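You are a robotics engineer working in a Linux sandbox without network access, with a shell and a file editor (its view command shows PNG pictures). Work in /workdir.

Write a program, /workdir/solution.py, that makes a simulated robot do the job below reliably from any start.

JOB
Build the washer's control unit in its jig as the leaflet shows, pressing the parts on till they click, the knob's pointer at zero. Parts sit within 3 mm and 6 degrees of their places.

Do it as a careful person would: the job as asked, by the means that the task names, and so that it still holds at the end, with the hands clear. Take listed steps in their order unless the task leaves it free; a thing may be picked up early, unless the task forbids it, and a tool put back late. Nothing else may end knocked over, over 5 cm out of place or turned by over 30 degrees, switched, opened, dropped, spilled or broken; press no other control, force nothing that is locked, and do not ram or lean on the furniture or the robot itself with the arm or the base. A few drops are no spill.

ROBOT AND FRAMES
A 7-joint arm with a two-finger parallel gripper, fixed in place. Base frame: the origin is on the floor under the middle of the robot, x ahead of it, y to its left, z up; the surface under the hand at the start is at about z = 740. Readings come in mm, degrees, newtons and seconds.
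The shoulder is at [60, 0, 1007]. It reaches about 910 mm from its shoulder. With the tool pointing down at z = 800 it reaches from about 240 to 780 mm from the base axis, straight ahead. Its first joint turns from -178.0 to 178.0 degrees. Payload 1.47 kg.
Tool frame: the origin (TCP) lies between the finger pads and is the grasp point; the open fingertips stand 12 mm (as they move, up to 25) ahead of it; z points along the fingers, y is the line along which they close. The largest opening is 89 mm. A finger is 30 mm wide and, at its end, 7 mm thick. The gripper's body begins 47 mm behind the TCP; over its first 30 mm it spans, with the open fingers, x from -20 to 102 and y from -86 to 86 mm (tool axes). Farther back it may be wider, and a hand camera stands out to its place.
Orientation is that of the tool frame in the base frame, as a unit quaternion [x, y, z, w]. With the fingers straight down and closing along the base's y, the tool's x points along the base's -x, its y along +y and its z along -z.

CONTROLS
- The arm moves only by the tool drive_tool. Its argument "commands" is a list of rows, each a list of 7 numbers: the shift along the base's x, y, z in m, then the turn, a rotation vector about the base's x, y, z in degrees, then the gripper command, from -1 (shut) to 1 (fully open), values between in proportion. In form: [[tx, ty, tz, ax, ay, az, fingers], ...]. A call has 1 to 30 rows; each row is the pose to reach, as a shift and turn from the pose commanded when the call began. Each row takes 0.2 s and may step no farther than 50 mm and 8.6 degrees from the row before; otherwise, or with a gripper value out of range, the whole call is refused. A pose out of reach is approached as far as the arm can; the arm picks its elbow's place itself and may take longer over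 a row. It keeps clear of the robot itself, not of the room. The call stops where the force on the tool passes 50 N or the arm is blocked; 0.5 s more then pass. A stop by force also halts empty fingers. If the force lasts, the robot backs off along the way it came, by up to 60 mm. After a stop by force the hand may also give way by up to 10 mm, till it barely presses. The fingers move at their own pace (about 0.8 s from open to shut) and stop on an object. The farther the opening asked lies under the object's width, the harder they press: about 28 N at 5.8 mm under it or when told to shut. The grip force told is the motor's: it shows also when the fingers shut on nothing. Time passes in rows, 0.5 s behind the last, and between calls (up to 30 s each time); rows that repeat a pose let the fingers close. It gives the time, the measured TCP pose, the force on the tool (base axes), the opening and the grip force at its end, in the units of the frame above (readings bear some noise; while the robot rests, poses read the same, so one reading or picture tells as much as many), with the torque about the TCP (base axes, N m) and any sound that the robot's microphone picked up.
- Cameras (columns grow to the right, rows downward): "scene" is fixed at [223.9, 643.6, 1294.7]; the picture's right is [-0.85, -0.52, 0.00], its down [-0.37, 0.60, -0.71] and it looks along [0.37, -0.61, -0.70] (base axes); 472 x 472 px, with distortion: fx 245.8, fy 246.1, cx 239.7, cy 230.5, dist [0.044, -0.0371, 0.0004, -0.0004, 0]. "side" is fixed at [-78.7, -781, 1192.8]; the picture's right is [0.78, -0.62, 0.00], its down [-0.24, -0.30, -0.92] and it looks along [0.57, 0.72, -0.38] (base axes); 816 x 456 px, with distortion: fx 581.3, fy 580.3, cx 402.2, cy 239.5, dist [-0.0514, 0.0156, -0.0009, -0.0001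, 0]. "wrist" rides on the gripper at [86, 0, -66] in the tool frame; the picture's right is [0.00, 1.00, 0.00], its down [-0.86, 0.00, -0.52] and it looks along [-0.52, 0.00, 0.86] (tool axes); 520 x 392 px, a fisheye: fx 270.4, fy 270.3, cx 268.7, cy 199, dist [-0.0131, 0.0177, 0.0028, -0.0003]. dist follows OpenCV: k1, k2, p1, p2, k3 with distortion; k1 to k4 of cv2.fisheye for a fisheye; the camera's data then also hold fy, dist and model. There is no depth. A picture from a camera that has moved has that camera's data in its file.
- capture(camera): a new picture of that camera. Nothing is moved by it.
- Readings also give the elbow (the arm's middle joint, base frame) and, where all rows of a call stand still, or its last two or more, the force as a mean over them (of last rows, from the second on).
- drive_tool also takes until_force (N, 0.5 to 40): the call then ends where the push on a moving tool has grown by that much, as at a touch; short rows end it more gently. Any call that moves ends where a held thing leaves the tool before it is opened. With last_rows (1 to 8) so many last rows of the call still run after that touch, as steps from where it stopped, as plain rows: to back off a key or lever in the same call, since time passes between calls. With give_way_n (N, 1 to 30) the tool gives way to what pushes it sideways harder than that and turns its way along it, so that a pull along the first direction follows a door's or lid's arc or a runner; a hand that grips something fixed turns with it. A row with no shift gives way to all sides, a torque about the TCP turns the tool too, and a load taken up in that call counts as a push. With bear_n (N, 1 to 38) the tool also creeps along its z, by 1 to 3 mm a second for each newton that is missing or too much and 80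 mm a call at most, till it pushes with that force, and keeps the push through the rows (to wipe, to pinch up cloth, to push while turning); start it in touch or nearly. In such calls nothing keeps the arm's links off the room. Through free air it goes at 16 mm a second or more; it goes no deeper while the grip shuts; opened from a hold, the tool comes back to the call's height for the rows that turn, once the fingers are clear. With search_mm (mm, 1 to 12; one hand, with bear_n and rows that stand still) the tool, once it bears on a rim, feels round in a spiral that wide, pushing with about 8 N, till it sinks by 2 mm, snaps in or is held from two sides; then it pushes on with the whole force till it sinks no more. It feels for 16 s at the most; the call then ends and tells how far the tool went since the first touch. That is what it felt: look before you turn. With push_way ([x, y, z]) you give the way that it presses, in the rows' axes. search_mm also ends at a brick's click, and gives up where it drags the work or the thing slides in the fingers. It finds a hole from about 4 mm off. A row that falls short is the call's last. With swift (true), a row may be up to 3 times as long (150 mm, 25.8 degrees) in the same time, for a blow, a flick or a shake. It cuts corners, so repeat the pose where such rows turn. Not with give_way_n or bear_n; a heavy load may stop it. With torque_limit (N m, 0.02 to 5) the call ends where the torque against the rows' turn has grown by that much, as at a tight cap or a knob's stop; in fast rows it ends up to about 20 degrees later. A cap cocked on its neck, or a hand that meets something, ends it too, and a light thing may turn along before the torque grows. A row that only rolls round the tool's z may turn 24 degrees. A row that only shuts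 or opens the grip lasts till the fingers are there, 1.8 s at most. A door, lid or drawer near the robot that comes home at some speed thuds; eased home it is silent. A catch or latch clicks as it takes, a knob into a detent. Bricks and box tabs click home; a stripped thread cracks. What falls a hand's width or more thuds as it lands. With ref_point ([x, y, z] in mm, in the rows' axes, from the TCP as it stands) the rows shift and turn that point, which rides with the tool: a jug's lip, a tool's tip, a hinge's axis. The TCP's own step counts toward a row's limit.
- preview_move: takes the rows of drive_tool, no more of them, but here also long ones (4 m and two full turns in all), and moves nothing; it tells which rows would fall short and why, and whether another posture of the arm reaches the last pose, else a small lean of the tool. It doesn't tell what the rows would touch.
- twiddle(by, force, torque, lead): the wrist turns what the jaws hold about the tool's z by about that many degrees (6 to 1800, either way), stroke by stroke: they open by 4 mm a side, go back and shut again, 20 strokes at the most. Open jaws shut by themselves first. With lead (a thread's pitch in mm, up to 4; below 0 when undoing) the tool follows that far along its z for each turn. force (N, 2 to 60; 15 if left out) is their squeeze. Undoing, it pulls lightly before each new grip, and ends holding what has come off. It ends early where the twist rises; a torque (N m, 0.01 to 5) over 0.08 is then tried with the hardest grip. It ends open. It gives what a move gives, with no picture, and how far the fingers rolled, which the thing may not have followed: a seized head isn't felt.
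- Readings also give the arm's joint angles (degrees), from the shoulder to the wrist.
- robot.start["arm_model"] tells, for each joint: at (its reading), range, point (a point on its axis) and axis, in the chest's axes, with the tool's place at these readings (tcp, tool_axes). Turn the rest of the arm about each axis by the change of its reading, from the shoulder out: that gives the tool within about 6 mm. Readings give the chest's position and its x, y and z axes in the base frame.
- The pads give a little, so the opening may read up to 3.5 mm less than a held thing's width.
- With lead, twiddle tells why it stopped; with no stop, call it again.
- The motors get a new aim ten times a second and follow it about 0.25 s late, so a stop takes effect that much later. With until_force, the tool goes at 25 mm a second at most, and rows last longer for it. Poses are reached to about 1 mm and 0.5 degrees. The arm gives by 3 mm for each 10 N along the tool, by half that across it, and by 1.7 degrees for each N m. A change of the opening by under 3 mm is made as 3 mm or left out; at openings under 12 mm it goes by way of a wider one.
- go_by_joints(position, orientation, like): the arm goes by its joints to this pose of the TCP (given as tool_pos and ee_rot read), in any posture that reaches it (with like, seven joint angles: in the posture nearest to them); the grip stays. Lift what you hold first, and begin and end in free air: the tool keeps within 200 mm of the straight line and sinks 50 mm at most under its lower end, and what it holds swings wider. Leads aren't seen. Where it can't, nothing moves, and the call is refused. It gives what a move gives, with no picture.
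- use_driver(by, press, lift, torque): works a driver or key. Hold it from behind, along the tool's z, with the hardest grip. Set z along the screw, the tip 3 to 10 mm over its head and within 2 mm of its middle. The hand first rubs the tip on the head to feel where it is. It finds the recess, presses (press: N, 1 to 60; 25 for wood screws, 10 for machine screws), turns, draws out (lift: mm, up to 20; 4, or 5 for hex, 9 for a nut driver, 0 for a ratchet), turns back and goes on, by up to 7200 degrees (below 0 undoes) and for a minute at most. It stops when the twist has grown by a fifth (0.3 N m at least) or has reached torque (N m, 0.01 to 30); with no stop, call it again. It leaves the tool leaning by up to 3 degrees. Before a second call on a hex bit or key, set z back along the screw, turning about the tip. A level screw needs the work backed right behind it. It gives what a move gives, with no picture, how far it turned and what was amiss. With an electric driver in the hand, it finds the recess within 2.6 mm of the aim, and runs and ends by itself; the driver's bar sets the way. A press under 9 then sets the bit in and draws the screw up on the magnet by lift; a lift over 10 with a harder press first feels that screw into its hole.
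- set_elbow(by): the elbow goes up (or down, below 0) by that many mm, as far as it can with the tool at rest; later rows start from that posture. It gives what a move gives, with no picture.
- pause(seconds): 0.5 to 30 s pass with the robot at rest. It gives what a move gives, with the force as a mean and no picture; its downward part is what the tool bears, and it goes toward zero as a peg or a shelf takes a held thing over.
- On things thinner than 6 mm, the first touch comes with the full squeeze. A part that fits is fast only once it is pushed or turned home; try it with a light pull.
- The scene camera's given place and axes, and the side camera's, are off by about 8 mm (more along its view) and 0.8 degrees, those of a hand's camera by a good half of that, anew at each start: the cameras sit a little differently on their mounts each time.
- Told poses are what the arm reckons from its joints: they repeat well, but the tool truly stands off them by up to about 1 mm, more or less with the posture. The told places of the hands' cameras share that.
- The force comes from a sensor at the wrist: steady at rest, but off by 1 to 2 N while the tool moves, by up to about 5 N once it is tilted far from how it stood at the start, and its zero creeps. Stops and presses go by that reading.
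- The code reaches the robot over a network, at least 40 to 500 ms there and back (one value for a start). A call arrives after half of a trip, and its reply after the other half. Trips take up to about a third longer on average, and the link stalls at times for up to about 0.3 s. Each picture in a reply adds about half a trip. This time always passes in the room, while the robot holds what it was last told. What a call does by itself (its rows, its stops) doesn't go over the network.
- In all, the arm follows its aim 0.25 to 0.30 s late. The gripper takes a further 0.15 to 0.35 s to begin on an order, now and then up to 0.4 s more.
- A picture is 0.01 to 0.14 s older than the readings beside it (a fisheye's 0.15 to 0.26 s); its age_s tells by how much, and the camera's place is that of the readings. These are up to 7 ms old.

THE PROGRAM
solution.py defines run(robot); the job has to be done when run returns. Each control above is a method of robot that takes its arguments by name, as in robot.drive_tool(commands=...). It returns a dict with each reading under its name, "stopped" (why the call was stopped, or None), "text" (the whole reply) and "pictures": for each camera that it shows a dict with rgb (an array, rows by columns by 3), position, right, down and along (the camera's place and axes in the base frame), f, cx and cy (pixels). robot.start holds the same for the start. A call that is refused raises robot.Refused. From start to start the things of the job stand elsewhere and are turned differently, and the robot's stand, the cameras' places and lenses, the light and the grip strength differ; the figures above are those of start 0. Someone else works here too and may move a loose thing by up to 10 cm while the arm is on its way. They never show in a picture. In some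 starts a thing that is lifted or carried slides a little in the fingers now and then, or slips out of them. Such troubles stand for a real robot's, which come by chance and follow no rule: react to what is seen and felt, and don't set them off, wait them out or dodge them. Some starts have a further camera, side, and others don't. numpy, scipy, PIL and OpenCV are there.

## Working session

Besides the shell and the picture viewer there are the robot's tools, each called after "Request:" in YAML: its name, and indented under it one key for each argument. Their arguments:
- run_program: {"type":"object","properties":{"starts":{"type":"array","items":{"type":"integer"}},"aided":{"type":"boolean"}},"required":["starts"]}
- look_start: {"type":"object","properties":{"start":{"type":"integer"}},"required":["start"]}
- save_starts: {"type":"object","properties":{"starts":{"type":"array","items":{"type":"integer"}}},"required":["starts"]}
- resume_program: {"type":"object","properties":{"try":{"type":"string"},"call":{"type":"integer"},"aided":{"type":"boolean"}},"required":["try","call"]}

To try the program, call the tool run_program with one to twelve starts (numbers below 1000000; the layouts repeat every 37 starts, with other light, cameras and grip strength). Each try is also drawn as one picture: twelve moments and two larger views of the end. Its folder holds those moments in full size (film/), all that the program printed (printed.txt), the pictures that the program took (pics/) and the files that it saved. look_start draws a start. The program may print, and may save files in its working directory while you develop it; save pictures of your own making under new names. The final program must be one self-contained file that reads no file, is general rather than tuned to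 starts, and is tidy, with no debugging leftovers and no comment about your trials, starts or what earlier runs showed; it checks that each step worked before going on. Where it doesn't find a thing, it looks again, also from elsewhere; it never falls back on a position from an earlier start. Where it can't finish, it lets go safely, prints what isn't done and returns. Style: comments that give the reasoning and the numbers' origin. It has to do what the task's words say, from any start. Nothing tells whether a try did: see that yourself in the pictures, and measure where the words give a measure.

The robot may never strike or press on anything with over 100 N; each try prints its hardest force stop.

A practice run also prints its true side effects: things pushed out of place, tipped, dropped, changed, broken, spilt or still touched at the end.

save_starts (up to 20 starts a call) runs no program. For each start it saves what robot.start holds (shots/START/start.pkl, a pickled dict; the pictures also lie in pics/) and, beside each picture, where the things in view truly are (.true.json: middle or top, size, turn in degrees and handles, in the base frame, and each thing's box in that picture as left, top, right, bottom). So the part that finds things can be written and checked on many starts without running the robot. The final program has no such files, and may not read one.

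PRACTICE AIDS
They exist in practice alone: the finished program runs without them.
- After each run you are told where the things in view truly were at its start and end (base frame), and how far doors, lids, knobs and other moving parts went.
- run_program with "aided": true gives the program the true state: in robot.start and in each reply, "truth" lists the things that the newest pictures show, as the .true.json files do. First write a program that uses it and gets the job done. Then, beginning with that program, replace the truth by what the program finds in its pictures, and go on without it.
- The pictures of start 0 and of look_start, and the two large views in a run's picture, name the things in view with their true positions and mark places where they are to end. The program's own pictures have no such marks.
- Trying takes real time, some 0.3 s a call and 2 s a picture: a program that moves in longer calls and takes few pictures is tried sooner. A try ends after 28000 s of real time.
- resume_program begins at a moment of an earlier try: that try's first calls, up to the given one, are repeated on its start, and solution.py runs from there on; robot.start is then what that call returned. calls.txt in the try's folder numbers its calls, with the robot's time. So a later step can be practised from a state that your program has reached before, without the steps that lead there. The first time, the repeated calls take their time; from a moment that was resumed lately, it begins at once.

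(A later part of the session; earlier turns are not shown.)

```bash
cd /workdir && cat src/a_head.py src/b_geom.py src/c_shape.py src/d_view.py src/e_fit.py
```

```text
"""Builds the washer's control unit in its jig, by sight and touch.

The wrist camera alone is used: it comes nearest, and its mounting error can be
measured on the jig. The arm first surveys the bench. Then, for each step of the
leaflet, it

  1. looks at the part from close by and takes it, first standing it up or
     bringing it nearer if need be;
  2. holds it over its seat and measures both in one picture;
  3. lowers it till it touches, and presses while giving way sideways, till the
     catch is heard;
  4. lets go and checks that the part has stayed home.

A part that has been moved, or has slipped from the fingers, is looked for and
taken again.
"""

import re
from contextlib import suppress
from dataclasses import dataclass
from itertools import islice, pairwise, product, zip_longest
from operator import itemgetter

import cv2
import numpy as np
from scipy.spatial import ConvexHull
from scipy.spatial.transform import Rotation


# ---------------------------------------------------------------- geometry
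# Poses are 4 x 4 matrices, lengths are in mm and angles in degrees.

UP = np.array([0.0, 0.0, 1.0])


def turn(vector):
    """The rotation matrix of a rotation vector."""
    return cv2.Rodrigues(np.radians(np.array(vector, float)))[0]


def turn_of(matrix):
    """The rotation vector of a rotation matrix."""
    return Rotation.from_matrix(matrix[:3, :3]).as_rotvec(degrees=True)


def pose(position=(0, 0, 0), rotation=None):
    out = np.eye(4)
    out[:3, 3] = position
    if rotation is not None:
        out[:3, :3] = rotation
    return out


def shift(x=0.0, y=0.0, z=0.0):
    return pose((x, y, z))


def spin(x=0.0, y=0.0, z=0.0):
    return pose(rotation=turn((x, y, z)))


def flat(x, y, z, yaw=0.0):
    return pose((x, y, z), turn((0, 0, yaw)))


def inverse(frame):
    return pose(-frame[:3, :3].T @ frame[:3, 3], frame[:3, :3].T)


def apply(frame, points):
    return np.asarray(points, float) @ frame[:3, :3].T + frame[:3, 3]


def nudged(frame, step):
    """The frame shifted by step[:3] and turned by step[3:], in its own axes."""
    return frame @ pose(step[:3], turn(step[3:6]))


def wrap(angle, period=360.0):
    return (angle + period / 2) % period - period / 2


def heading(vector):
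    return float(np.degrees(np.arctan2(vector[1], vector[0])))


def direction(yaw):
    return np.array([np.cos(np.radians(yaw)), np.sin(np.radians(yaw)), 0.0])


def yaw_of(frame):
    return heading(frame[:3, 0])


def lattice(xs, ys, zs):
    return np.array(list(product(xs, ys, zs)), float)


def gap(a, b):
    """The distance of two poses, seen from above."""
    return float(np.linalg.norm(a[:2, 3] - b[:2, 3]))


# ---------------------------------------------------------------- shapes

CORNERS = ((-1, -1), (1, -1), (1, 1), (-1, 1))


class Shape:
    """A rigid thing as the camera sees it: its edges, and the solids that hide them."""

    def __init__(self, spacing=1.0):
        self.spacing = spacing
        self.points, self.tangents, self.brighter = [], [], []
        self.boxes, self.drums = [], []

    def edge(self, points, tangents, brighter=0):
        """brighter is 1 if, seen from above, the edge's left side is the brighter one; -1: the right; 0: either."""
        self.points.append(points)
        self.tangents.append(tangents)
        self.brighter.append(brighter)
        return self

    def line(self, a, b, brighter=0):
        a, b = np.array(a, float), np.array(b, float)
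        length = np.linalg.norm(b - a)
        count = max(2, int(length / self.spacing))
        # Corners are blurred in a picture, so the samples keep 0.8 mm off them.
        along = np.linspace(0.8, length - 0.8, count)[:, None] / length
        return self.edge(a + along * (b - a), np.tile((b - a) / length, (count, 1)), brighter)

    def outline(self, corners, z, brighter=0):
        for a, b in zip(corners, corners[1:] + corners[:1]):
            self.line((*a, z), (*b, z), brighter)
        return self

    def rectangle(self, x, y, length, width, z, brighter=0):
        """Like a circle, it runs anticlockwise: its left side is its inside."""
        return self.outline([(x + i * length / 2, y + j * width / 2) for i, j in CORNERS], z, brighter)

    def circle(self, x, y, diameter, z, brighter=0):
        a = np.linspace(0, 2 * np.pi, max(16, int(np.pi * diameter / self.spacing)), endpoint=False)
        return self.edge(np.c_[x + diameter / 2 * np.cos(a), y + diameter / 2 * np.sin(a), 0 * a + z],
                         np.c_[-np.sin(a), np.cos(a), 0 * a], brighter)

    def solid(self, x, y, length, width, low, high):
        self.boxes.append([[x - length / 2, y - width / 2, low], [x + length / 2, y + width / 2, high]])
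        return self

    def box(self, x, y, length, width, low, high, hollow=False):
        self.rectangle(x, y, length, width, high).rectangle(x, y, length, width, low)
        if high - low > 4:
            for i, j in CORNERS:
                corner = (x + i * length / 2, y + j * width / 2)
                self.line((*corner, low), (*corner, high))
        if not hollow:
            return self.solid(x, y, length, width, low, high)
        for side in (-1, 1):
            self.solid(x, y + side * (width / 2 - 2), length, 4, low, high)
            self.solid(x + side * (length / 2 - 2), y, 4, width, low, high)
        return self

    def drum(self, x, y, diameter, low, high, bevel=0.0):
        """An upright cylinder, its top edge bevelled at 45 degrees."""
        self.circle(x, y, diameter - 2 * bevel, high).circle(x, y, diameter, low)
        self.drums.append((x, y, diameter / 2, low, high - bevel))
        if bevel:
            self.circle(x, y, diameter, high - bevel)
            self.drums.append((x, y, diameter / 2 - bevel, high - bevel, high))
        return self

    def joined(self, other, x, z):
        """A new shape: this one with the other set on it."""
        both, offset = Shape(self.spacing), np.array([x, 0, z])
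        both.points = self.points + [points + offset for points in other.points]
        both.tangents, both.brighter = self.tangents + other.tangents, self.brighter + other.brighter
        both.boxes = self.boxes + [np.array(box) + offset for box in other.boxes]
        both.drums = self.drums + [np.array(drum) + (x, 0, 0, z, z) for drum in other.drums]
        return both

    def hides(self, eye, points, margin=-0.15):
        """Which of the points the solids, grown by the margin, hide from the eye."""
        ray = points - eye
        ray = np.where(np.abs(ray) < 1e-9, 1e-9, ray)
        hidden = np.zeros(len(points), bool)
        for low, high in self.boxes:
            a, b = (np.array(low) - margin - eye) / ray, (np.array(high) + margin - eye) / ray
            enter, leave = np.minimum(a, b).max(1), np.maximum(a, b).min(1)
            hidden |= (enter < leave) & (enter < 1) & (leave > 0)
        for x, y, radius, low, high in self.drums:
            off = eye[:2] - (x, y)
            square = (ray[:, :2] ** 2).sum(1)
            middle = -(ray[:, :2] @ off) / square
            spread = middle ** 2 - (off @ off - (radius + margin) ** 2) / square
            half = np.sqrt(np.maximum(spread, 0))
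            a, b = (low - margin - eye[2]) / ray[:, 2], (high + margin - eye[2]) / ray[:, 2]
            enter = np.maximum(middle - half, np.minimum(a, b))
            leave = np.minimum(middle + half, np.maximum(a, b))
            hidden |= (spread > 0) & (enter < leave) & (enter < 1) & (leave > 0)
        return hidden

    def edges(self, eye):
        """The points, tangents, edge numbers and brighter sides of what the eye sees."""
        points, tangents = list(self.points), list(self.tangents)
        for x, y, radius, low, high in self.drums:
            distance = np.hypot(eye[0] - x, eye[1] - y)
            if distance > 1.5 * radius and high - low > 2:
                z = np.linspace(low + 0.8, high - 0.8, max(2, int((high - low) / self.spacing)))
                for side in (-1, 1):
                    a = np.arctan2(eye[1] - y, eye[0] - x) + side * np.arccos(radius / distance)
                    points.append(np.c_[0 * z + x + radius * np.cos(a), 0 * z + y + radius * np.sin(a), z])
                    tangents.append(np.tile(UP, (len(z), 1)))
        number = np.concatenate([np.full(len(p), i) for i, p in enumerate(points)])
        brighter = np.r_[self.brighter, np.zeros(len(points))][number]
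        points, tangents = np.vstack(points), np.vstack(tangents)
        seen = ~self.hides(eye, points)
        return points[seen], tangents[seen], number[seen], brighter[seen]


@dataclass
class Bulk:
    """The room that something takes up: a box or a drum, by the frame at its middle and its half sizes."""
    frame: np.ndarray
    half: np.ndarray
    round: bool = False

    def points(self):
        return apply(self.frame, lattice(*(np.linspace(-half, half, int(half / 6) + 2) for half in self.half)))

    def distances(self, points):
        """How far each of the points is from it; below zero if inside."""
        local = np.abs(apply(inverse(self.frame), points))
        if self.round:
            local[..., 0], local[..., 1] = np.hypot(local[..., 0], local[..., 1]), 0
        over = local - self.half
        return np.linalg.norm(np.maximum(over, 0), axis=-1) + np.minimum(over.max(-1), 0)

    def top_over(self, points):
        """The height of its top if it stands over or under any of the points; else zero."""
        middle = self.frame[2, 3]
        over = self.distances(points * (1, 1, 0) + middle * UP).min() < 0
        return over * (middle + np.abs(self.frame[2, :3]) @ self.half)

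    def hides(self, eye, points, margin):
        (x, y, z), to_own = self.half, inverse(self.frame)
        return Shape().solid(0, 0, 2 * x, 2 * y, -z, z).hides(apply(to_own, eye), apply(to_own, points), margin)


def clearance(points, bulks):
    return min((bulk.distances(points).min() for bulk in bulks), default=np.inf)

# ---------------------------------------------------------------- pictures

# How far the fingertips stand ahead of the TCP at each opening, found by
# touching the bench with them.
TIP_DEPTH = ((0, 8, 18, 31, 44, 58, 71, 89), (24.5, 25.0, 25.3, 24.9, 23.9, 21.7, 18.5, 12.3))


def tip_depth(opening):
    return float(np.interp(opening, *TIP_DEPTH))


def finger_solids(opening):
    """The fingers and their links in the tool frame (30 mm wide, 7 mm thick at the end)."""
    tip, solids = tip_depth(opening), Shape()
    for side in (-1, 1):
        solids.solid(0, side * (opening / 2 + 4), 30, 8, tip - 60, tip)
        solids.solid(0, side * (opening / 2 + 20), 38, 32, -70, tip - 42)
    return solids.solid(0, 0, 76, 170, -110, -47)


class View:
    """A picture of the wrist camera, with the tool's pose and opening at that time."""

    def __init__(self, picture, tool, opening, mount):
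        self.rgb = picture['rgb']
        # The square root evens out the grain between dark and bright parts.
        self.tones = cv2.GaussianBlur(np.sqrt(self.rgb.astype(np.float32) + 6) * 16, (0, 0), 0.6)
        logs = np.log(cv2.GaussianBlur(self.rgb.astype(np.float32), (0, 0), 0.9) + 3)
        # Blueness, greenness and brightness as logarithms: light and exposure only add to them.
        self.tints = logs @ np.float32([[-1, 0, 1], [-0.5, 1, -0.5], [1 / 3, 1 / 3, 1 / 3]]).T
        self.focal = np.array([picture['f'], picture['fy']])
        self.centre = np.array([picture['cx'], picture['cy']])
        self.dist = np.array(picture['dist'], float)
        self.tool, self.opening = tool, opening
        self.fingers = finger_solids(opening)
        self.remount(mount)

    def remount(self, mount):
        """Sets the camera's frame in the tool's."""
        self.mount, self.camera = mount, self.tool @ mount
        self.eye = self.camera[:3, 3]

    def bend(self, angle):
        square = angle ** 2
        return angle * (1 + square * np.polyval(self.dist[::-1], square))

    def project(self, points, camera=None):
        camera = self.camera if camera is None else camera
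        local = (points - camera[:3, 3]) @ camera[:3, :3]
        off_axis = np.hypot(local[..., 0], local[..., 1]) + 1e-9
        scale = self.bend(np.minimum(np.arctan2(off_axis, local[..., 2]), 1.5)) / off_axis
        return self.centre + self.focal * local[..., :2] * scale[..., None]

    def rays(self, pixels):
        local = (np.asarray(pixels, float) - self.centre) / self.focal
        bent = np.linalg.norm(local, axis=-1, keepdims=True) + 1e-9
        angle = bent
        for _ in range(6):
            angle = angle + bent - self.bend(angle)
        return np.concatenate([local / bent * np.sin(angle), np.cos(angle)], -1) @ self.camera[:3, :3].T

    def on_level(self, pixels, z):
        rays = self.rays(pixels)
        return self.eye + rays * (z - self.eye[2]) / np.minimum(rays[..., 2:], -1e-3)

    def inside(self, pixels, border=5):
        """Whether pixels lie in the picture and in the lens's image circle."""
        rows, columns = self.rgb.shape[:2]
        u, v = pixels[..., 0], pixels[..., 1]
        return ((u > border) & (u < columns - 1 - border) & (v > border) & (v < rows - 1 - border)
                & (np.hypot(u - columns / 2, v - rows / 2) < 0.53 * columns - border))

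    def shows(self, points, margin=1.5):
        to_tool = inverse(self.tool)
        return self.inside(self.project(points)) & ~self.fingers.hides(
            apply(to_tool, self.eye), apply(to_tool, points), margin)

    def sample(self, pixels, image=None):
        pixels = pixels.astype(np.float32)
        return cv2.remap(self.tones if image is None else image, pixels[..., 0], pixels[..., 1],
                         cv2.INTER_LINEAR, borderMode=cv2.BORDER_REPLICATE)

    def silhouette(self, points):
        """The mask of the points' hull."""
        hull = cv2.convexHull(np.int32(16 * self.project(points)))
        return cv2.fillConvexPoly(np.zeros(self.rgb.shape[:2], np.uint8), hull, 1, shift=4) > 0


def grown(mask, pixels):
    return cv2.dilate(np.uint8(mask), np.ones((2 * pixels + 1,) * 2)) > 0


def pixels_of(mask):
    return np.argwhere(mask)[:, ::-1]


def centre_of(mask, otherwise=None):
    moments = cv2.moments(mask.view(np.uint8), True)
    return np.array([moments['m10'], moments['m01']]) / moments['m00'] if moments['m00'] else otherwise


# ---------------------------------------------------------------- fitting shapes to pictures

class Edges:
    """A shape's edges as predicted in one view, and where the picture really has them."""

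    STEP = 0.5      # pixels between the samples across an edge
    FAINT = 3.0     # tone steps per pixel that grain and soft shadows reach

    def __init__(self, view, shape, frame, reach, covers=()):
        points, tangents, number, brighter = shape.edges(apply(inverse(frame), view.eye))
        world = apply(frame, points)
        seen = view.shows(world, 0.5)
        for cover, where in covers:
            to_cover = inverse(where)
            seen &= ~cover.hides(apply(to_cover, view.eye), apply(to_cover, world), 0.5)
        pixels = view.project(world)
        along = (view.project(world + 0.1 * tangents @ frame[:3, :3].T) - pixels) * 10
        stretch = np.linalg.norm(along, axis=1)
        # An edge that points at the camera shrinks to nothing and tells nothing.
        scale = view.focal[0] / np.linalg.norm(world - view.eye, axis=1)
        seen &= stretch > 0.25 * scale
        self.view, self.points, self.number, self.brighter = view, points[seen], number[seen], brighter[seen]
        self.normals = along[seen, ::-1] / stretch[seen, None] * (1, -1)
        self.pixels, self.reach = pixels[seen], reach
        self.foreshortening = np.minimum(1, stretch[seen] / scale[seen])
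        self.tolerance = np.maximum(0.9, 0.4 * scale[seen])     # the blur, or the 0.4 mm to which the shapes are known
        if len(self.points):
            self.contrast = self.contrast_across()
            self.offset, self.strength = self.nearest_edge()
            self.weight = self.foreshortening / (1 + (1.5 * self.FAINT / self.strength) ** 2)

    def contrast_across(self):
        """For each sample, the picture's slope at each step from -reach to +reach."""
        across = np.arange(-self.reach - self.STEP, self.reach + 1.5 * self.STEP, self.STEP)
        profile = self.view.sample(self.pixels[:, None] + across[None, :, None] * self.normals[:, None])
        slope = profile[:, 2:] - profile[:, :-2]
        # Averaging with the neighbours on the same edge lifts faint edges out of the grain.
        total, count = slope.copy(), np.ones(len(slope))
        for k in (1, 2):
            near = np.linalg.norm(self.pixels[k:] - self.pixels[:-k], axis=1) < 12
            same = (self.number[k:] == self.number[:-k]) & near
            total[k:] += slope[:-k] * same[:, None, None]
            total[:-k] += slope[k:] * same[:, None, None]
            count[k:] += same
            count[:-k] += same
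        slope = total / count[:, None, None]
        # Shadows change the brightness alone, so a change of colour counts double.
        grey = slope.mean(2, keepdims=True)
        size = np.sqrt(grey[..., 0] ** 2 + 4 * ((slope - grey) ** 2).mean(2))
        return size * (grey[..., 0] * self.brighter[:, None] >= 0)

    def nearest_edge(self):
        """The offset and strength of the peak of contrast that is both near and clear."""
        size = self.contrast
        inner, across = size[:, 1:-1], np.arange(1, size.shape[1] - 1) * self.STEP - self.reach
        peak = (inner >= size[:, :-2]) & (inner >= size[:, 2:])
        merit = peak * inner / (inner + 2 * self.FAINT) * np.exp(-0.5 * (across / (0.8 * self.reach)) ** 2)
        best, row = merit.argmax(1), np.arange(len(size))
        left, middle, right = size[row, best], size[row, best + 1], size[row, best + 2]
        fraction = np.clip(0.5 * (left - right) / np.minimum(left - 2 * middle + right, -1e-6), -0.5, 0.5)
        return across[best] + fraction * self.STEP, middle * (merit.max(1) > 0) + 1e-6

    def travel(self, frame, camera=None):
        """How many pixels each sample moves across its edge if the shape is at this frame."""
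        return ((self.view.project(apply(frame, self.points), camera) - self.pixels) * self.normals).sum(1)

    def misses(self, frame, camera=None):
        return self.travel(frame, camera) - self.offset

    def support(self, frame):
        """For each sample, how well (0 to 1) the picture bears the edge out."""
        return np.exp(-0.5 * (self.misses(frame) / self.tolerance) ** 2) / (1 + (self.FAINT / self.strength) ** 2)


def slopes_of(function, state):
    base = function(state)
    return base, np.stack([(function(state + probe) - base) / 0.01 for probe in np.eye(len(state)) * 0.01], 1)


def robust_step(misses, weight, state, spread, softness):
    """Gauss-Newton on edge misses: outliers fade out, and the spread holds the state near zero."""
    base, slopes = slopes_of(misses, state)
    step = np.zeros(len(state))
    for _ in range(4):
        trust = weight / (1 + ((base + slopes @ step) / softness) ** 2) ** 2
        normal = slopes.T @ (slopes * trust[:, None]) + np.diag(1 / spread ** 2)
        step = -np.linalg.solve(normal, slopes.T @ (trust * base) + state / spread ** 2)
    return state + step


def fit(view, shape, frame, play, axes=np.eye(3), covers=()):
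    """Moves a shape till its edges match the picture. Returns its frame and the support (0 to 1).

    play tells how far it may shift along and turn about the given axes, which pass
    through its origin; up to three of the six may be other than zero.
    """
    free, pivot = np.flatnonzero(play), pose(frame[:3, 3], axes)
    play = np.array(play, float)[free]

    def moved(state):
        step = np.zeros(6)
        step[free] = state
        return nudged(pivot, step) @ inverse(pivot) @ frame

    # Parallel edges a few pixels apart make false matches, so a grid of
    # poses, about a pixel apart, is tried first.
    edges = Edges(view, shape, frame, 24, covers)
    if len(edges.points) < 12:
        return frame, 0.0
    some = slice(None, None, len(edges.points) // 400 + 1)
    slopes = slopes_of(lambda state: edges.travel(moved(state)), 0 * play)[1][some]
    counts = np.clip(np.percentile(np.abs(slopes), 90, axis=0) * play, 1, 12).astype(int)
    grid = np.array(list(product(*(np.linspace(-p, p, 2 * n + 1) for p, n in zip(play, counts)))))
    column = np.clip(np.rint((slopes @ grid.T + edges.reach) / edges.STEP), 0, edges.contrast.shape[1] - 1)
    merit = edges.contrast[some] / (edges.contrast[some] + 2 * edges.FAINT)
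    merit = np.average(np.take_along_axis(merit, column.astype(int), 1), 0, edges.foreshortening[some])
    # The slight pull to the middle settles the directions that no edge tells about.
    state = grid[(merit - 0.01 * np.abs(grid / play).sum(1)).argmax()]

    for reach in (3, 2, 2):
        edges = Edges(view, shape, moved(state), reach, covers)
        if len(edges.points) < 12:
            return frame, 0.0
        state = robust_step(lambda s: edges.misses(moved(s)), edges.weight, state, play, reach / 2.5)
    # A long part's sides fit however far it is shifted along them, so each
    # direction is judged by the edges that tell about it, and the worst counts.
    telling = slopes_of(lambda s: edges.travel(moved(s)), state)[1] ** 2 * edges.foreshortening[:, None] + 1e-9
    return moved(state), float((edges.support(moved(state)) @ telling / telling.sum(0)).min())


def fit_mount(views, shape, frame):
    """The camera's true frame in the tool's, and the flat pose of a shape, from views of it from several sides.

    Returns both and the support.
    """
    frames = []
    for view in views:
        # The mounting error counts twice, in the first guess and in this picture: up to 30 mm in all.
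        tries = [fit(view, shape, frame @ pose(start), (10, 10, 16, 0, 0, 0), frame[:3, :3])[0]
                 for start in lattice((-18, 0, 18), (-18, 0, 18), (0,))]
        tries = [fit(view, shape, each, (3, 3, 0, 0, 0, 3), frame[:3, :3]) for each in tries]
        frames.append(max(tries, key=itemgetter(1))[0])
    told, state = views[0].mount, np.zeros(9)
    spread = np.array([6, 6, 6, 0.6, 0.6, 0.6, 10, 10, 2])    # the task's figures, and the survey's error

    def mount(s):
        return nudged(told, s[:6])

    def placed(s):
        return nudged(frame, (s[6], s[7], 0, 0, 0, s[8]))

    for reach, softness in ((3, 30), (4, 2), (3, 1.2), (2, 0.8), (2, 0.8)):
        edges = [Edges(view, shape, where, reach) for view, where in zip(views, frames)]
        edges = [e for e in edges if len(e.points)]
        state = robust_step(lambda s: np.concatenate([e.misses(placed(s), e.view.tool @ mount(s)) for e in edges]),
                            np.concatenate([e.weight for e in edges]), state, spread, softness)
        frames = [placed(state)] * len(views)
        for view in views:
            view.remount(mount(state))
    return mount(state), placed(state), float(np.concatenate([e.support(placed(state)) for e in edges]).mean())


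def fit_askew(views, shape, frame):
    """Fits all six degrees of freedom to pictures from several sides. Returns the frame and the support."""
    frames = [fit(view, shape, frame, (10, 8, 0, 0, 0, 3), frame[:3, :3])[0] for view in views]
    state, spread = np.zeros(6), np.array([20, 20, 10, 8, 5, 6])
    for reach, softness in ((3, 30), (5, 3), (4, 2), (3, 1.2), (2, 0.8)):
        edges = [e for e in (Edges(view, shape, where, reach) for view, where in zip(views, frames)) if len(e.points)]
        if not edges:
            return frame, 0.0
        state = robust_step(lambda s: np.concatenate([e.misses(nudged(frame, s)) for e in edges]),
                            np.concatenate([e.weight for e in edges]), state, spread, softness)
        frames = [nudged(frame, state)] * len(views)
    return frames[0], float(np.concatenate([e.support(frames[0]) for e in edges]).mean())
```

```bash
cd /workdir && cat src/f_parts.py; sed -n 1,260p src/g_bench.py
```

```text
# ---------------------------------------------------------------- the kit
# The sizes were measured on the parts, in pictures from several sides. Each
# frame has its origin under the middle of the thing and the axes of the built
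# unit: x to the right as seen from the jig's label, y to the rear, z up.

def jig_shape():
    shape = Shape(2).box(0, 0, 299.4, 114, 0, 8).rectangle(0, -49.7, 100, 12, 8)
    shape.box(136.3, 0, 11.8, 84.2, 8, 20)
    for i, j in CORNERS:
        shape.circle(141 * i, 48.2 * j, 8, 9).box(121.3 * i, 35.9 * j, 18, 12.4, 8, 20)
    for side in (-1, 1):
        shape.box(-136.3, 25.05 * side, 11.8, 34.1, 8, 20)      # the notch for the tab lies between
        shape.line((112.2 * side, -29, 11), (112.2 * side, 29, 11))
    return shape


def housing_shape():
    shape = Shape(2).box(0, 0, 259.4, 59.4, 0, 10.5, hollow=True).box(-139.2, 0, 19, 12, 1.5, 9.3)
    # The top of the lip catches more light than what lies on either side of it.
    shape.rectangle(0, 0, 251.4, 51.5, 16.4, 1).rectangle(0, 0, 247.4, 47.6, 16.4, -1)
    for side in (-1, 1):
        shape.solid(0, 24.8 * side, 251.4, 2, 0, 16.4).solid(124.7 * side, 0, 2, 51.5, 0, 16.4)
        for x in (37, 43, 109, 115):        # the edges of the ribs that bear the board
            shape.line((x * side, -23, 6), (x * side, 23, 6))
    return shape


def board_shape():
    shape = Shape(1.5).solid(0, 0, 229, 46, 0, 2).box(-41.5, 0, 23, 22, 2, 20)
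    shape.outline([(-122.75, -23), (122.75, -23), (122.75, 23), (-114.75, 23), (-122.75, 15)], 2)
    shape.drum(-109, 0, 7.5, 2, 6).box(-74, 0, 12, 12, 2, 6).box(0, 0, 32, 10, 2, 6).drum(38, 0, 7.5, 2, 6)
    for x in (62, 86, 110):
        shape.box(x, 0, 8, 12, 2, 6)
    return shape


def fascia_shape():
    shape = Shape(1.5).box(0, 0, 259, 59, 0, 19.7).circle(-74, 0, 11, 19.2, -1)
    shape.circle(-74, 0, 30.8, 24, -1).rectangle(0, 0, 39.2, 17, 24, -1)      # the rims for ring and bezel
    for x in (-114, 46, 68, 90, 112):       # the rings printed round the buttons, 1 mm wide
        shape.circle(x, 0, 16.1, 19.7, 1).circle(x, 0, 18.1, 19.7, -1)
    return shape


def display_shape():
    shape = Shape().box(0, 0, 43.6, 21.7, 0, 17)
    for x in (-13.9, -5, 5, 13.9):
        shape.rectangle(x, 0, 6.2, 12.4, 17)
    return shape


@dataclass(eq=False)
class Kind:
    """A kind of part."""
    name: str
    shape: Shape
    size: tuple             # length, width and height
    tint: tuple             # blueness, greenness and brightness against the mat
    period: float           # the turn after which it looks and fits the same; 0: any turn
    tips: float             # how high over its foot the fingertips stay, to clear what surrounds its seat
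    round: bool = False
    body: tuple = None      # what the fingers take, if not the whole: middle x, length, width, height
    mark: tuple = None      # a point and its tint, which tell one end from the other
    socket: tuple = None    # length and width of the hollow in its foot

    def __post_init__(self):
        self.body = self.body or (0, *self.size)
        self.long = self.size[0] > 200
        self.points = np.vstack(self.shape.points)
        if self.socket and self.round:
            self.shape.circle(0, 0, self.socket[0], 0, 1)
        elif self.socket:
            self.shape.rectangle(0, 0, *self.socket, 0, 1)

    def loop(self, length, width, z):
        """Points round the part's axis: on a circle if it is round, else on a rectangle."""
        rays = np.array([direction(yaw) for yaw in range(0, 360, 15)])
        if not self.round:
            rays /= np.abs(rays).max(1, keepdims=True)
        return rays * (length / 2, width / 2, 0) + z * UP


def cap(colour, tint):
    return Kind(f'{colour} cap', Shape(0.7).drum(0, 0, 13.9, 0.4, 12, bevel=1), (14.1, 14.1, 12), tint, 0, 2.5,
                round=True, socket=(5.7, 5.7))


JIG = Kind('jig', jig_shape(), (299.4, 114, 20), (-0.45, 0, 0.3), 360, 0,
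           mark=((42, -49.7, 8), (-1.6, 0.4, 0.2)))     # its yellow label
HOUSING = Kind('housing', housing_shape(), (259.4, 59.4, 16.4), (-0.38, 0, 0.25), 360, 2,
               body=(0, 259.4, 59.4, 10.5), mark=((-141, 0, 9), (-0.37, 0, -0.5)))      # its tab
BOARD = Kind('circuit board', board_shape(), (245.5, 46, 20), (-0.3, 0.5, -0.2), 360, 6,
             body=(-41.5, 23, 22, 20), mark=((-41.5, 7, 20), (-1.6, 0.4, 0.1)))         # its transformer
FASCIA = Kind('fascia', fascia_shape(), (259, 59, 27), (-0.42, 0, 0.7), 360, 4,
              body=(0, 259, 59, 19.7), mark=((-74, 0, 19), (-0.35, 0, -0.8)))           # its hole for the shaft
CAPACITOR = Kind('capacitor', Shape(0.7).drum(0, 0, 15.7, 0, 17.4, bevel=1.7),
                 (16, 16, 17.5), (-0.28, -0.3, 0), 0, 8.5, round=True, socket=(7.4, 7.4))
SELECTOR = Kind('selector switch', Shape(0.7).box(0, 0, 22, 22, 0, 14).drum(0, 0, 5.8, 14, 36),
                (22, 22, 36), (-0.55, 0.03, 0.5), 90, 4, body=(0, 22, 22, 14))
DISPLAY = Kind('display module', display_shape(), (43.6, 21.7, 17), (-0.42, 0, -0.55), 180, 6, socket=(32.3, 10.5))
BUZZER = Kind('buzzer', Shape(0.7).drum(0, 0, 12.7, 0, 14.7, bevel=0.5).circle(0, 0, 2.7, 14.7, 1),
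              (12.6, 12.6, 14.7), (-0.37, 0, -0.75), 0, 5, round=True, socket=(7.7, 7.7))
RELAY = Kind('relay', Shape(0.7).box(0, 0, 15, 19, 0, 16.8), (15, 19, 16.8), (-1.65, 0.03, -0.05), 180, 8,
             socket=(8.2, 12.3))
RING = Kind('dial ring', Shape().drum(0, 0, 43.5, 0, 8.8).circle(0, 0, 35.4, 8.8),
            (43.5, 43.5, 8.8), (-0.4, 0, 0.2), 0, 1.8, round=True)
BEZEL = Kind('display bezel', Shape().box(0, 0, 49.8, 27.7, 0, 8.9).rectangle(0, 0, 38.2, 16.3, 8.9),
             (49.8, 27.7, 8.9), (-0.36, 0, -0.7), 180, 1.8, socket=(44.4, 22.5))
KNOB = Kind('programme knob', Shape().drum(0, 0, 27.2, 0.3, 24, bevel=1.4).rectangle(0, 7.1, 2.3, 10.1, 24.2, -1),
            (27.2, 27.2, 24), (-0.42, 0, 0.7), 360, 11, round=True,
            mark=((0, 8, 24), (-1.0, -0.25, 0.2)), socket=(6, 6))                       # its pointer
RED_CAP = cap('red', (-1.35, -0.45, -0.25))
GREY_CAP = cap('grey', (-0.37, 0, 0.12))
GREEN_CAP = cap('green', (-0.1, 0.6, -0.25))

# The leaflet stands on the bench like an easel: 420 mm wide, 315 mm up its
# face, leaning back by 32 degrees. Its frame is at the middle of its foot.
LEAFLET_LEAN = spin(x=-32)
LEAFLET = Shape(3).line((-210, 0, 1), (210, 0, 1))
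LEAFLET.line((-210, 0, 1), apply(LEAFLET_LEAN, (-210, 0, 120))).line((210, 0, 1), apply(LEAFLET_LEAN, (210, 0, 120)))

# The leaflet's steps: each part, what it goes onto, and its seat there (x and height).
STEPS = (
    (HOUSING, JIG, 0, 11), (BOARD, HOUSING, 0, 6),
    (CAPACITOR, BOARD, -109, 2), (SELECTOR, BOARD, -74, 2),
    (DISPLAY, BOARD, 0, 2), (BUZZER, BOARD, 38, 2),
    (RELAY, BOARD, 62, 2), (RELAY, BOARD, 86, 2), (RELAY, BOARD, 110, 2),
    (FASCIA, HOUSING, 0, 11.3),
    (RING, FASCIA, -74, 20), (BEZEL, FASCIA, 0, 20), (KNOB, FASCIA, -74, 20.7),
    (RED_CAP, FASCIA, -114, 20), (GREY_CAP, FASCIA, 46, 20), (GREY_CAP, FASCIA, 68, 20),
    (GREY_CAP, FASCIA, 90, 20), (GREEN_CAP, FASCIA, 112, 20))
SMALL_KINDS = tuple(dict.fromkeys(step[0] for step in STEPS if not step[0].long))


# ---------------------------------------------------------------- what lies on the bench

def chroma(tints):
    return np.hypot(tints[..., 0], 1.5 * tints[..., 1])


def foreign(tints):
    """Which tints, taken against the mat, are not the mat's.

    Grey differs from the blue by 0.37. Shadows keep the mat's hue and darken it by up to 1;
    the sides of dark parts mirror its blue, but the darker they are, the more so.
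    """
    blueness, brightness = tints[..., 0], tints[..., 2]
    return (chroma(tints) > 0.17) | (brightness > 0.6) | (brightness + 2.5 * blueness < -1.05)


def misfit(tints, tint):
    """How unlike a tint others are; about 1 for the same paint. Strong colours vary more."""
    spread = 0.07 + 0.2 * np.abs(np.hypot(tint[0] + 0.4, tint[1]))
    return np.linalg.norm((tints - tint) / (spread, spread, 0.3), axis=-1)


@dataclass(eq=False)
class Thing:
    kind: Kind
    frame: np.ndarray
    belief: float = 1.0         # 0: something is there, but a close look did not bear out what
    distance: float = 0.0       # from the camera, when it was fitted
    shape: Shape = None         # its own, with all that has been fitted onto it

    def __post_init__(self):
        self.shape = self.shape or self.kind.shape

    @property
    def middle(self):
        return apply(self.frame, (0, 0, self.kind.body[3] / 2))

    @property
    def points(self):
        return apply(self.frame, self.kind.points)

    @property
    def upright(self):
        return self.frame[2, 2] > 0.9

    @property
    def bulk(self):
        length, width, height = self.kind.size
        tab = 19 if self.kind is HOUSING else 0
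        return Bulk(self.frame @ shift(-tab / 2, 0, height / 2), np.array([length + tab, width, height]) / 2,
                    self.kind.round)

    @property
    def solids(self):
        """Its bulk in detail."""
        boxes = [Bulk(self.frame @ pose(np.mean(box, 0)), np.ptp(box, axis=0) / 2) for box in self.shape.boxes]
        drums = [Bulk(self.frame @ shift(x, y, (low + high) / 2), np.array([radius, radius, (high - low) / 2]), True)
                 for x, y, radius, low, high in self.shape.drums]
        return boxes + drums

    def overturned(self):
        """Its frame with top and foot exchanged."""
        return self.frame @ shift(z=self.kind.size[2]) @ spin(x=180)

    def grounded(self):
        """Its frame, turned as it is, with its middle over the origin and its lowest point at height zero."""
        lowest = min(self.points[:, 2].min(), self.frame[2, 3])     # not every shape has an edge at its foot
        return shift(*-self.middle[:2], -lowest) @ self.frame


def rests(kind):
    """The ways in which a small part can lie: its frame, the period of its yaw, and how likely that is."""
    ways = [(np.eye(4), kind.period, 1.0)]
    if kind.socket:     # the selector can't stand on its shaft, and the ring looks the same either way up
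        ways.append((spin(x=180), 0 if kind.round else 180, 0.75))
    if kind.round or kind.size[0] < 40:     # display and bezel are too slim to stay on end
        ways.append((spin(y=90), 360, 1.0 if kind is SELECTOR else 0.75))
    if kind.size[0] != kind.size[1]:
        ways.append((spin(y=90) @ spin(z=90), 360, 0.75))
    return [(Thing(kind, turned).grounded(), period, chance) for turned, period, chance in ways]


class Plan:
    """The bench from above, pieced together from the nearest picture of each cell. Known bulks are left blank."""

    CELL = 4.0

    def __init__(self, views, middle, half, z, known=()):
        steps = np.arange(-half, half, self.CELL)
        self.cells = np.stack(np.broadcast_arrays(middle[0] + steps, middle[1] + steps[:, None], z), -1)
        self.tints = np.zeros(self.cells.shape, np.float32)
        nearest = np.full(self.cells.shape[:2], 700.0)
        for view in views:
            distance = np.linalg.norm(self.cells - view.eye, axis=-1)
            better = distance < nearest
            better[better] = view.shows(self.cells[better], 4)
            self.tints[better] = view.sample(view.project(self.cells), view.tints)[better]
            nearest[better] = distance[better]
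        for bulk in known:
            nearest[bulk.distances(self.cells) < 6] = 700
        self.mat = np.float32((nearest < 700) * np.where(foreign(self.tints), -1, 1))

    def alike(self, tint):
        """1 for cells of this tint, 0.3 for other things, -1 for the mat and 0 where nothing was seen."""
        likeness = np.maximum(np.exp(-0.25 * misfit(self.tints, tint) ** 2), 0.3)
        return np.float32(likeness * (self.mat < 0) - (self.mat > 0))

    def match(self, patches, period):
        """The flat frame at which the patches (map, x, y, length, width) have the best mean, and that mean."""
        steps = np.arange(-72, 73) * self.CELL
        offsets = np.stack(np.meshgrid(steps, steps), -1)
        best = (-2.0, None)
        for yaw in range(0, period, 3):
            local = offsets @ turn((0, 0, yaw))[:2, :2]
            kernels = {}
            for values, x, y, length, width in patches:
                inside = np.all(np.abs(local - (x, y)) <= (length / 2, width / 2), axis=-1)
                kernels.setdefault(id(values), [values, 0])[1] += inside / inside.sum() / len(patches)
            score = sum(cv2.filter2D(values, -1, kernel, borderType=cv2.BORDER_CONSTANT)
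                        for values, kernel in kernels.values())
            if score.max() > best[0]:
                best = (float(score.max()), flat(*self.cells.reshape(-1, 3)[score.argmax()], yaw))
        return best[1], best[0]

    def strip(self, kind):
        """The best match for a long thing: its paint, with mat all round."""
        length, width, _ = kind.size
        patches = [(self.alike(kind.tint), 0, 0, length - 8, width - 8)] * 4
        for side in (-1, 1):
            patches += [(self.mat, 0, side * (width / 2 + 14), length, 12),
                        (self.mat, side * (length / 2 + 20), 0, 24, width)]
        return self.match(patches, 180)

    def outline(self):
        """The mat's outline: the hull of its largest piece."""
        _, labels, stats, _ = cv2.connectedComponentsWithStats(
            cv2.erode(np.uint8(self.mat > 0), np.ones((3, 3))))
        return ConvexHull(self.cells[labels == 1 + stats[1:, 4].argmax()][:, :2]).equations


class Bench:
    """What is known of the bench: its height, the jig, the leaflet and the loose parts."""

    def __init__(self, level):
        self.level = level
        self.mat = self.edge = self.jig = self.leaflet = None
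        self.things = []

    def furniture(self, jig=True):
        fixed = []
        if self.leaflet is not None:
            fixed.append(Bulk(self.leaflet @ LEAFLET_LEAN @ shift(0, 90, 155), np.array([218, 96, 168])))
        if jig and self.jig is not None:
            # The jig's plate, its blocks, and the room for the unit.
            fixed += [Bulk(self.jig @ shift(z=half[2]), np.array(half))
                      for half in ((149.7, 57, 4.5), (142.2, 42.1, 10), (130, 30, 34))]
        return fixed

    def large(self):
        return self.furniture() + [thing.bulk for thing in self.things if thing.kind.long]

    def on_mat(self, points, margin=0.0):
        return (points[..., :2] @ self.edge[:, :2].T + self.edge[:, 2]).max(-1) <= -margin

    def learn_mat(self, views):
        """The mat is the bluest large area; green and purple things are left out first."""
        tints = np.vstack([view.tints[:240:4, ::4].reshape(-1, 3) for view in views])
        tints = tints[np.abs(tints[:, 1]) < 0.1]
        self.mat = np.median(tints[tints[:, 0] > np.percentile(tints[:, 0], 80)], 0)
        for _ in range(3):
            self.mat = np.median(tints[np.linalg.norm((tints - self.mat)[:, :2], axis=1) < 0.12], 0)

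    def balance(self, view):
        """Takes a picture's tints against the mat in it: the exposure changes from one to the next."""
        same = np.linalg.norm((view.tints - self.mat)[..., :2], axis=-1) < 0.12
        view.tints = view.tints - np.float32(np.median(view.tints[same], 0) if same.sum() > 2000 else self.mat)
        return view

    # ------------------------------------------------------------ the large things

    def find_long(self, kind, plan, views):
        """A long thing: a strip of its paint, borne out by its edges."""
        frame, score = plan.strip(kind)
        frame[2, 3] = self.level
        ends = [Thing(kind, *self.refit(kind.shape, frame @ spin(z=turned), views, (14, 10, 0, 0, 0, 4)))
                for turned in (0, 180)]
        thing = max(ends, key=lambda end: end.belief * self.marked(end, views, 6))
        return thing if score > 0.6 and thing.belief > 0.2 or score > 0.35 and thing.belief > 0.4 else None

    def find_leaflet(self, plan, views):
        """The leaflet's foot: 420 mm of paper with mat in front of it and at both ends."""
        paper = -plan.mat
        frame, score = plan.match([(paper, -105, 16, 210, 24), (paper, 105, 16, 210, 24), (plan.mat, 0, -16, 420, 24),
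                                   (plan.mat, -238, 6, 32, 24), (plan.mat, 238, 6, 32, 24)], 360)
        frame[2, 3] = self.level
        return self.refit(LEAFLET, frame, views, (16, 10, 0, 0, 0, 4))[0] if score > 0.7 else None

    @staticmethod
    def refit(shape, frame, views, play):
        """Fits a shape in the picture that shows the most of it, from nearest."""
        points = apply(frame, np.vstack(shape.points)[::9])
        view = max(views, key=lambda view: view.shows(points).mean() - np.linalg.norm(view.eye - frame[:3, 3]) / 1000)
        return fit(view, shape, frame, play, frame[:3, :3])

    @staticmethod
    def marked(thing, views, play):
        """From 1 if the nearest picture shows a thing's mark within the play of its place, down to 0.4 if not."""
        point, tint = thing.kind.mark
        around = apply(thing.frame, point + lattice(*[np.linspace(-play, play, 9)] * 2, (0,)))
        views = [view for view in views if view.shows(around).all()]
        if not views:
            return 0.7
        view = min(views, key=lambda view: np.linalg.norm(view.eye - around[0]))
        unlike = np.percentile(misfit(view.sample(view.project(around)[None], view.tints)[0], tint), 5)
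        return 0.4 + 0.6 * np.exp(-0.1 * unlike ** 2)

    # ------------------------------------------------------------ the small parts

    def blind(self, view, bulks):
        """The mask of where a picture can't show the mat: beyond its edge, and behind the fingers and the bulks."""
        rows, columns = view.rgb.shape[:2]
        points = view.on_level(lattice(range(0, rows, 2), range(0, columns, 2), (0,))[:, 1::-1], self.level)
        clear = self.on_mat(points)
        clear[clear] = view.shows(points[clear], 2.5)
        for bulk in bulks:
            clear[clear] = ~bulk.hides(view.eye, points[clear], 3)
        return ~clear.reshape(-1, len(range(0, columns, 2))).repeat(2, 0).repeat(2, 1)[:rows, :columns]

    def update(self, view, others=()):
        """Brings the loose parts up to date with a picture. Others, from other sides, help to tell top from foot."""
        stuff = foreign(view.tints)
        not_mat = np.float32(grown(stuff | self.blind(view, self.furniture()), 2))
        self.things = [thing for thing in self.things
                       if view.sample(view.project(thing.points)[None], not_mat).mean() > 0.5]
        blind = self.blind(view, self.large())
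        for spot, distance in self.spots(view, stuff & ~blind, blind):
            shadows = {thing: view.silhouette(thing.points) for thing in self.things if not thing.kind.long}
            known = [thing for thing, mask in shadows.items() if (mask & spot).sum() > 0.1 * mask.sum()]
            explained = grown(sum((shadows[thing] for thing in known), 0 * spot), 3)
            stray = (spot & ~explained).sum() > max(25, 0.15 * spot.sum())
            # A part is fitted anew only if it has moved or is now seen from much nearer.
            thing = None
            if len(known) < 2 and (stray or any(other.distance > 1.2 * distance for other in known)):
                thing = self.recognise(view, spot, blind, others)
            if thing and (stray or thing.belief > 0.6 * min(known[0].belief, 0.6)):
                self.things = [other for other in self.things if other not in known]
            else:
                thing = known and stray and self.recognise(view, spot & ~explained, blind | explained, others)
            if thing:
                thing.distance = distance
                self.things.append(thing)

    def spots(self, view, stuff, blind):
        """The patches that are the size of a small part or two and lie mostly in open mat, with their distances."""
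        _, labels, stats, _ = cv2.connectedComponentsWithStats(np.uint8(stuff))
        for label in np.flatnonzero((stats[:, 4] > 25) & (stats[:, 4] < 20000)):
            spot = labels == label
            points = view.on_level(pixels_of(spot), self.level + 8)
```

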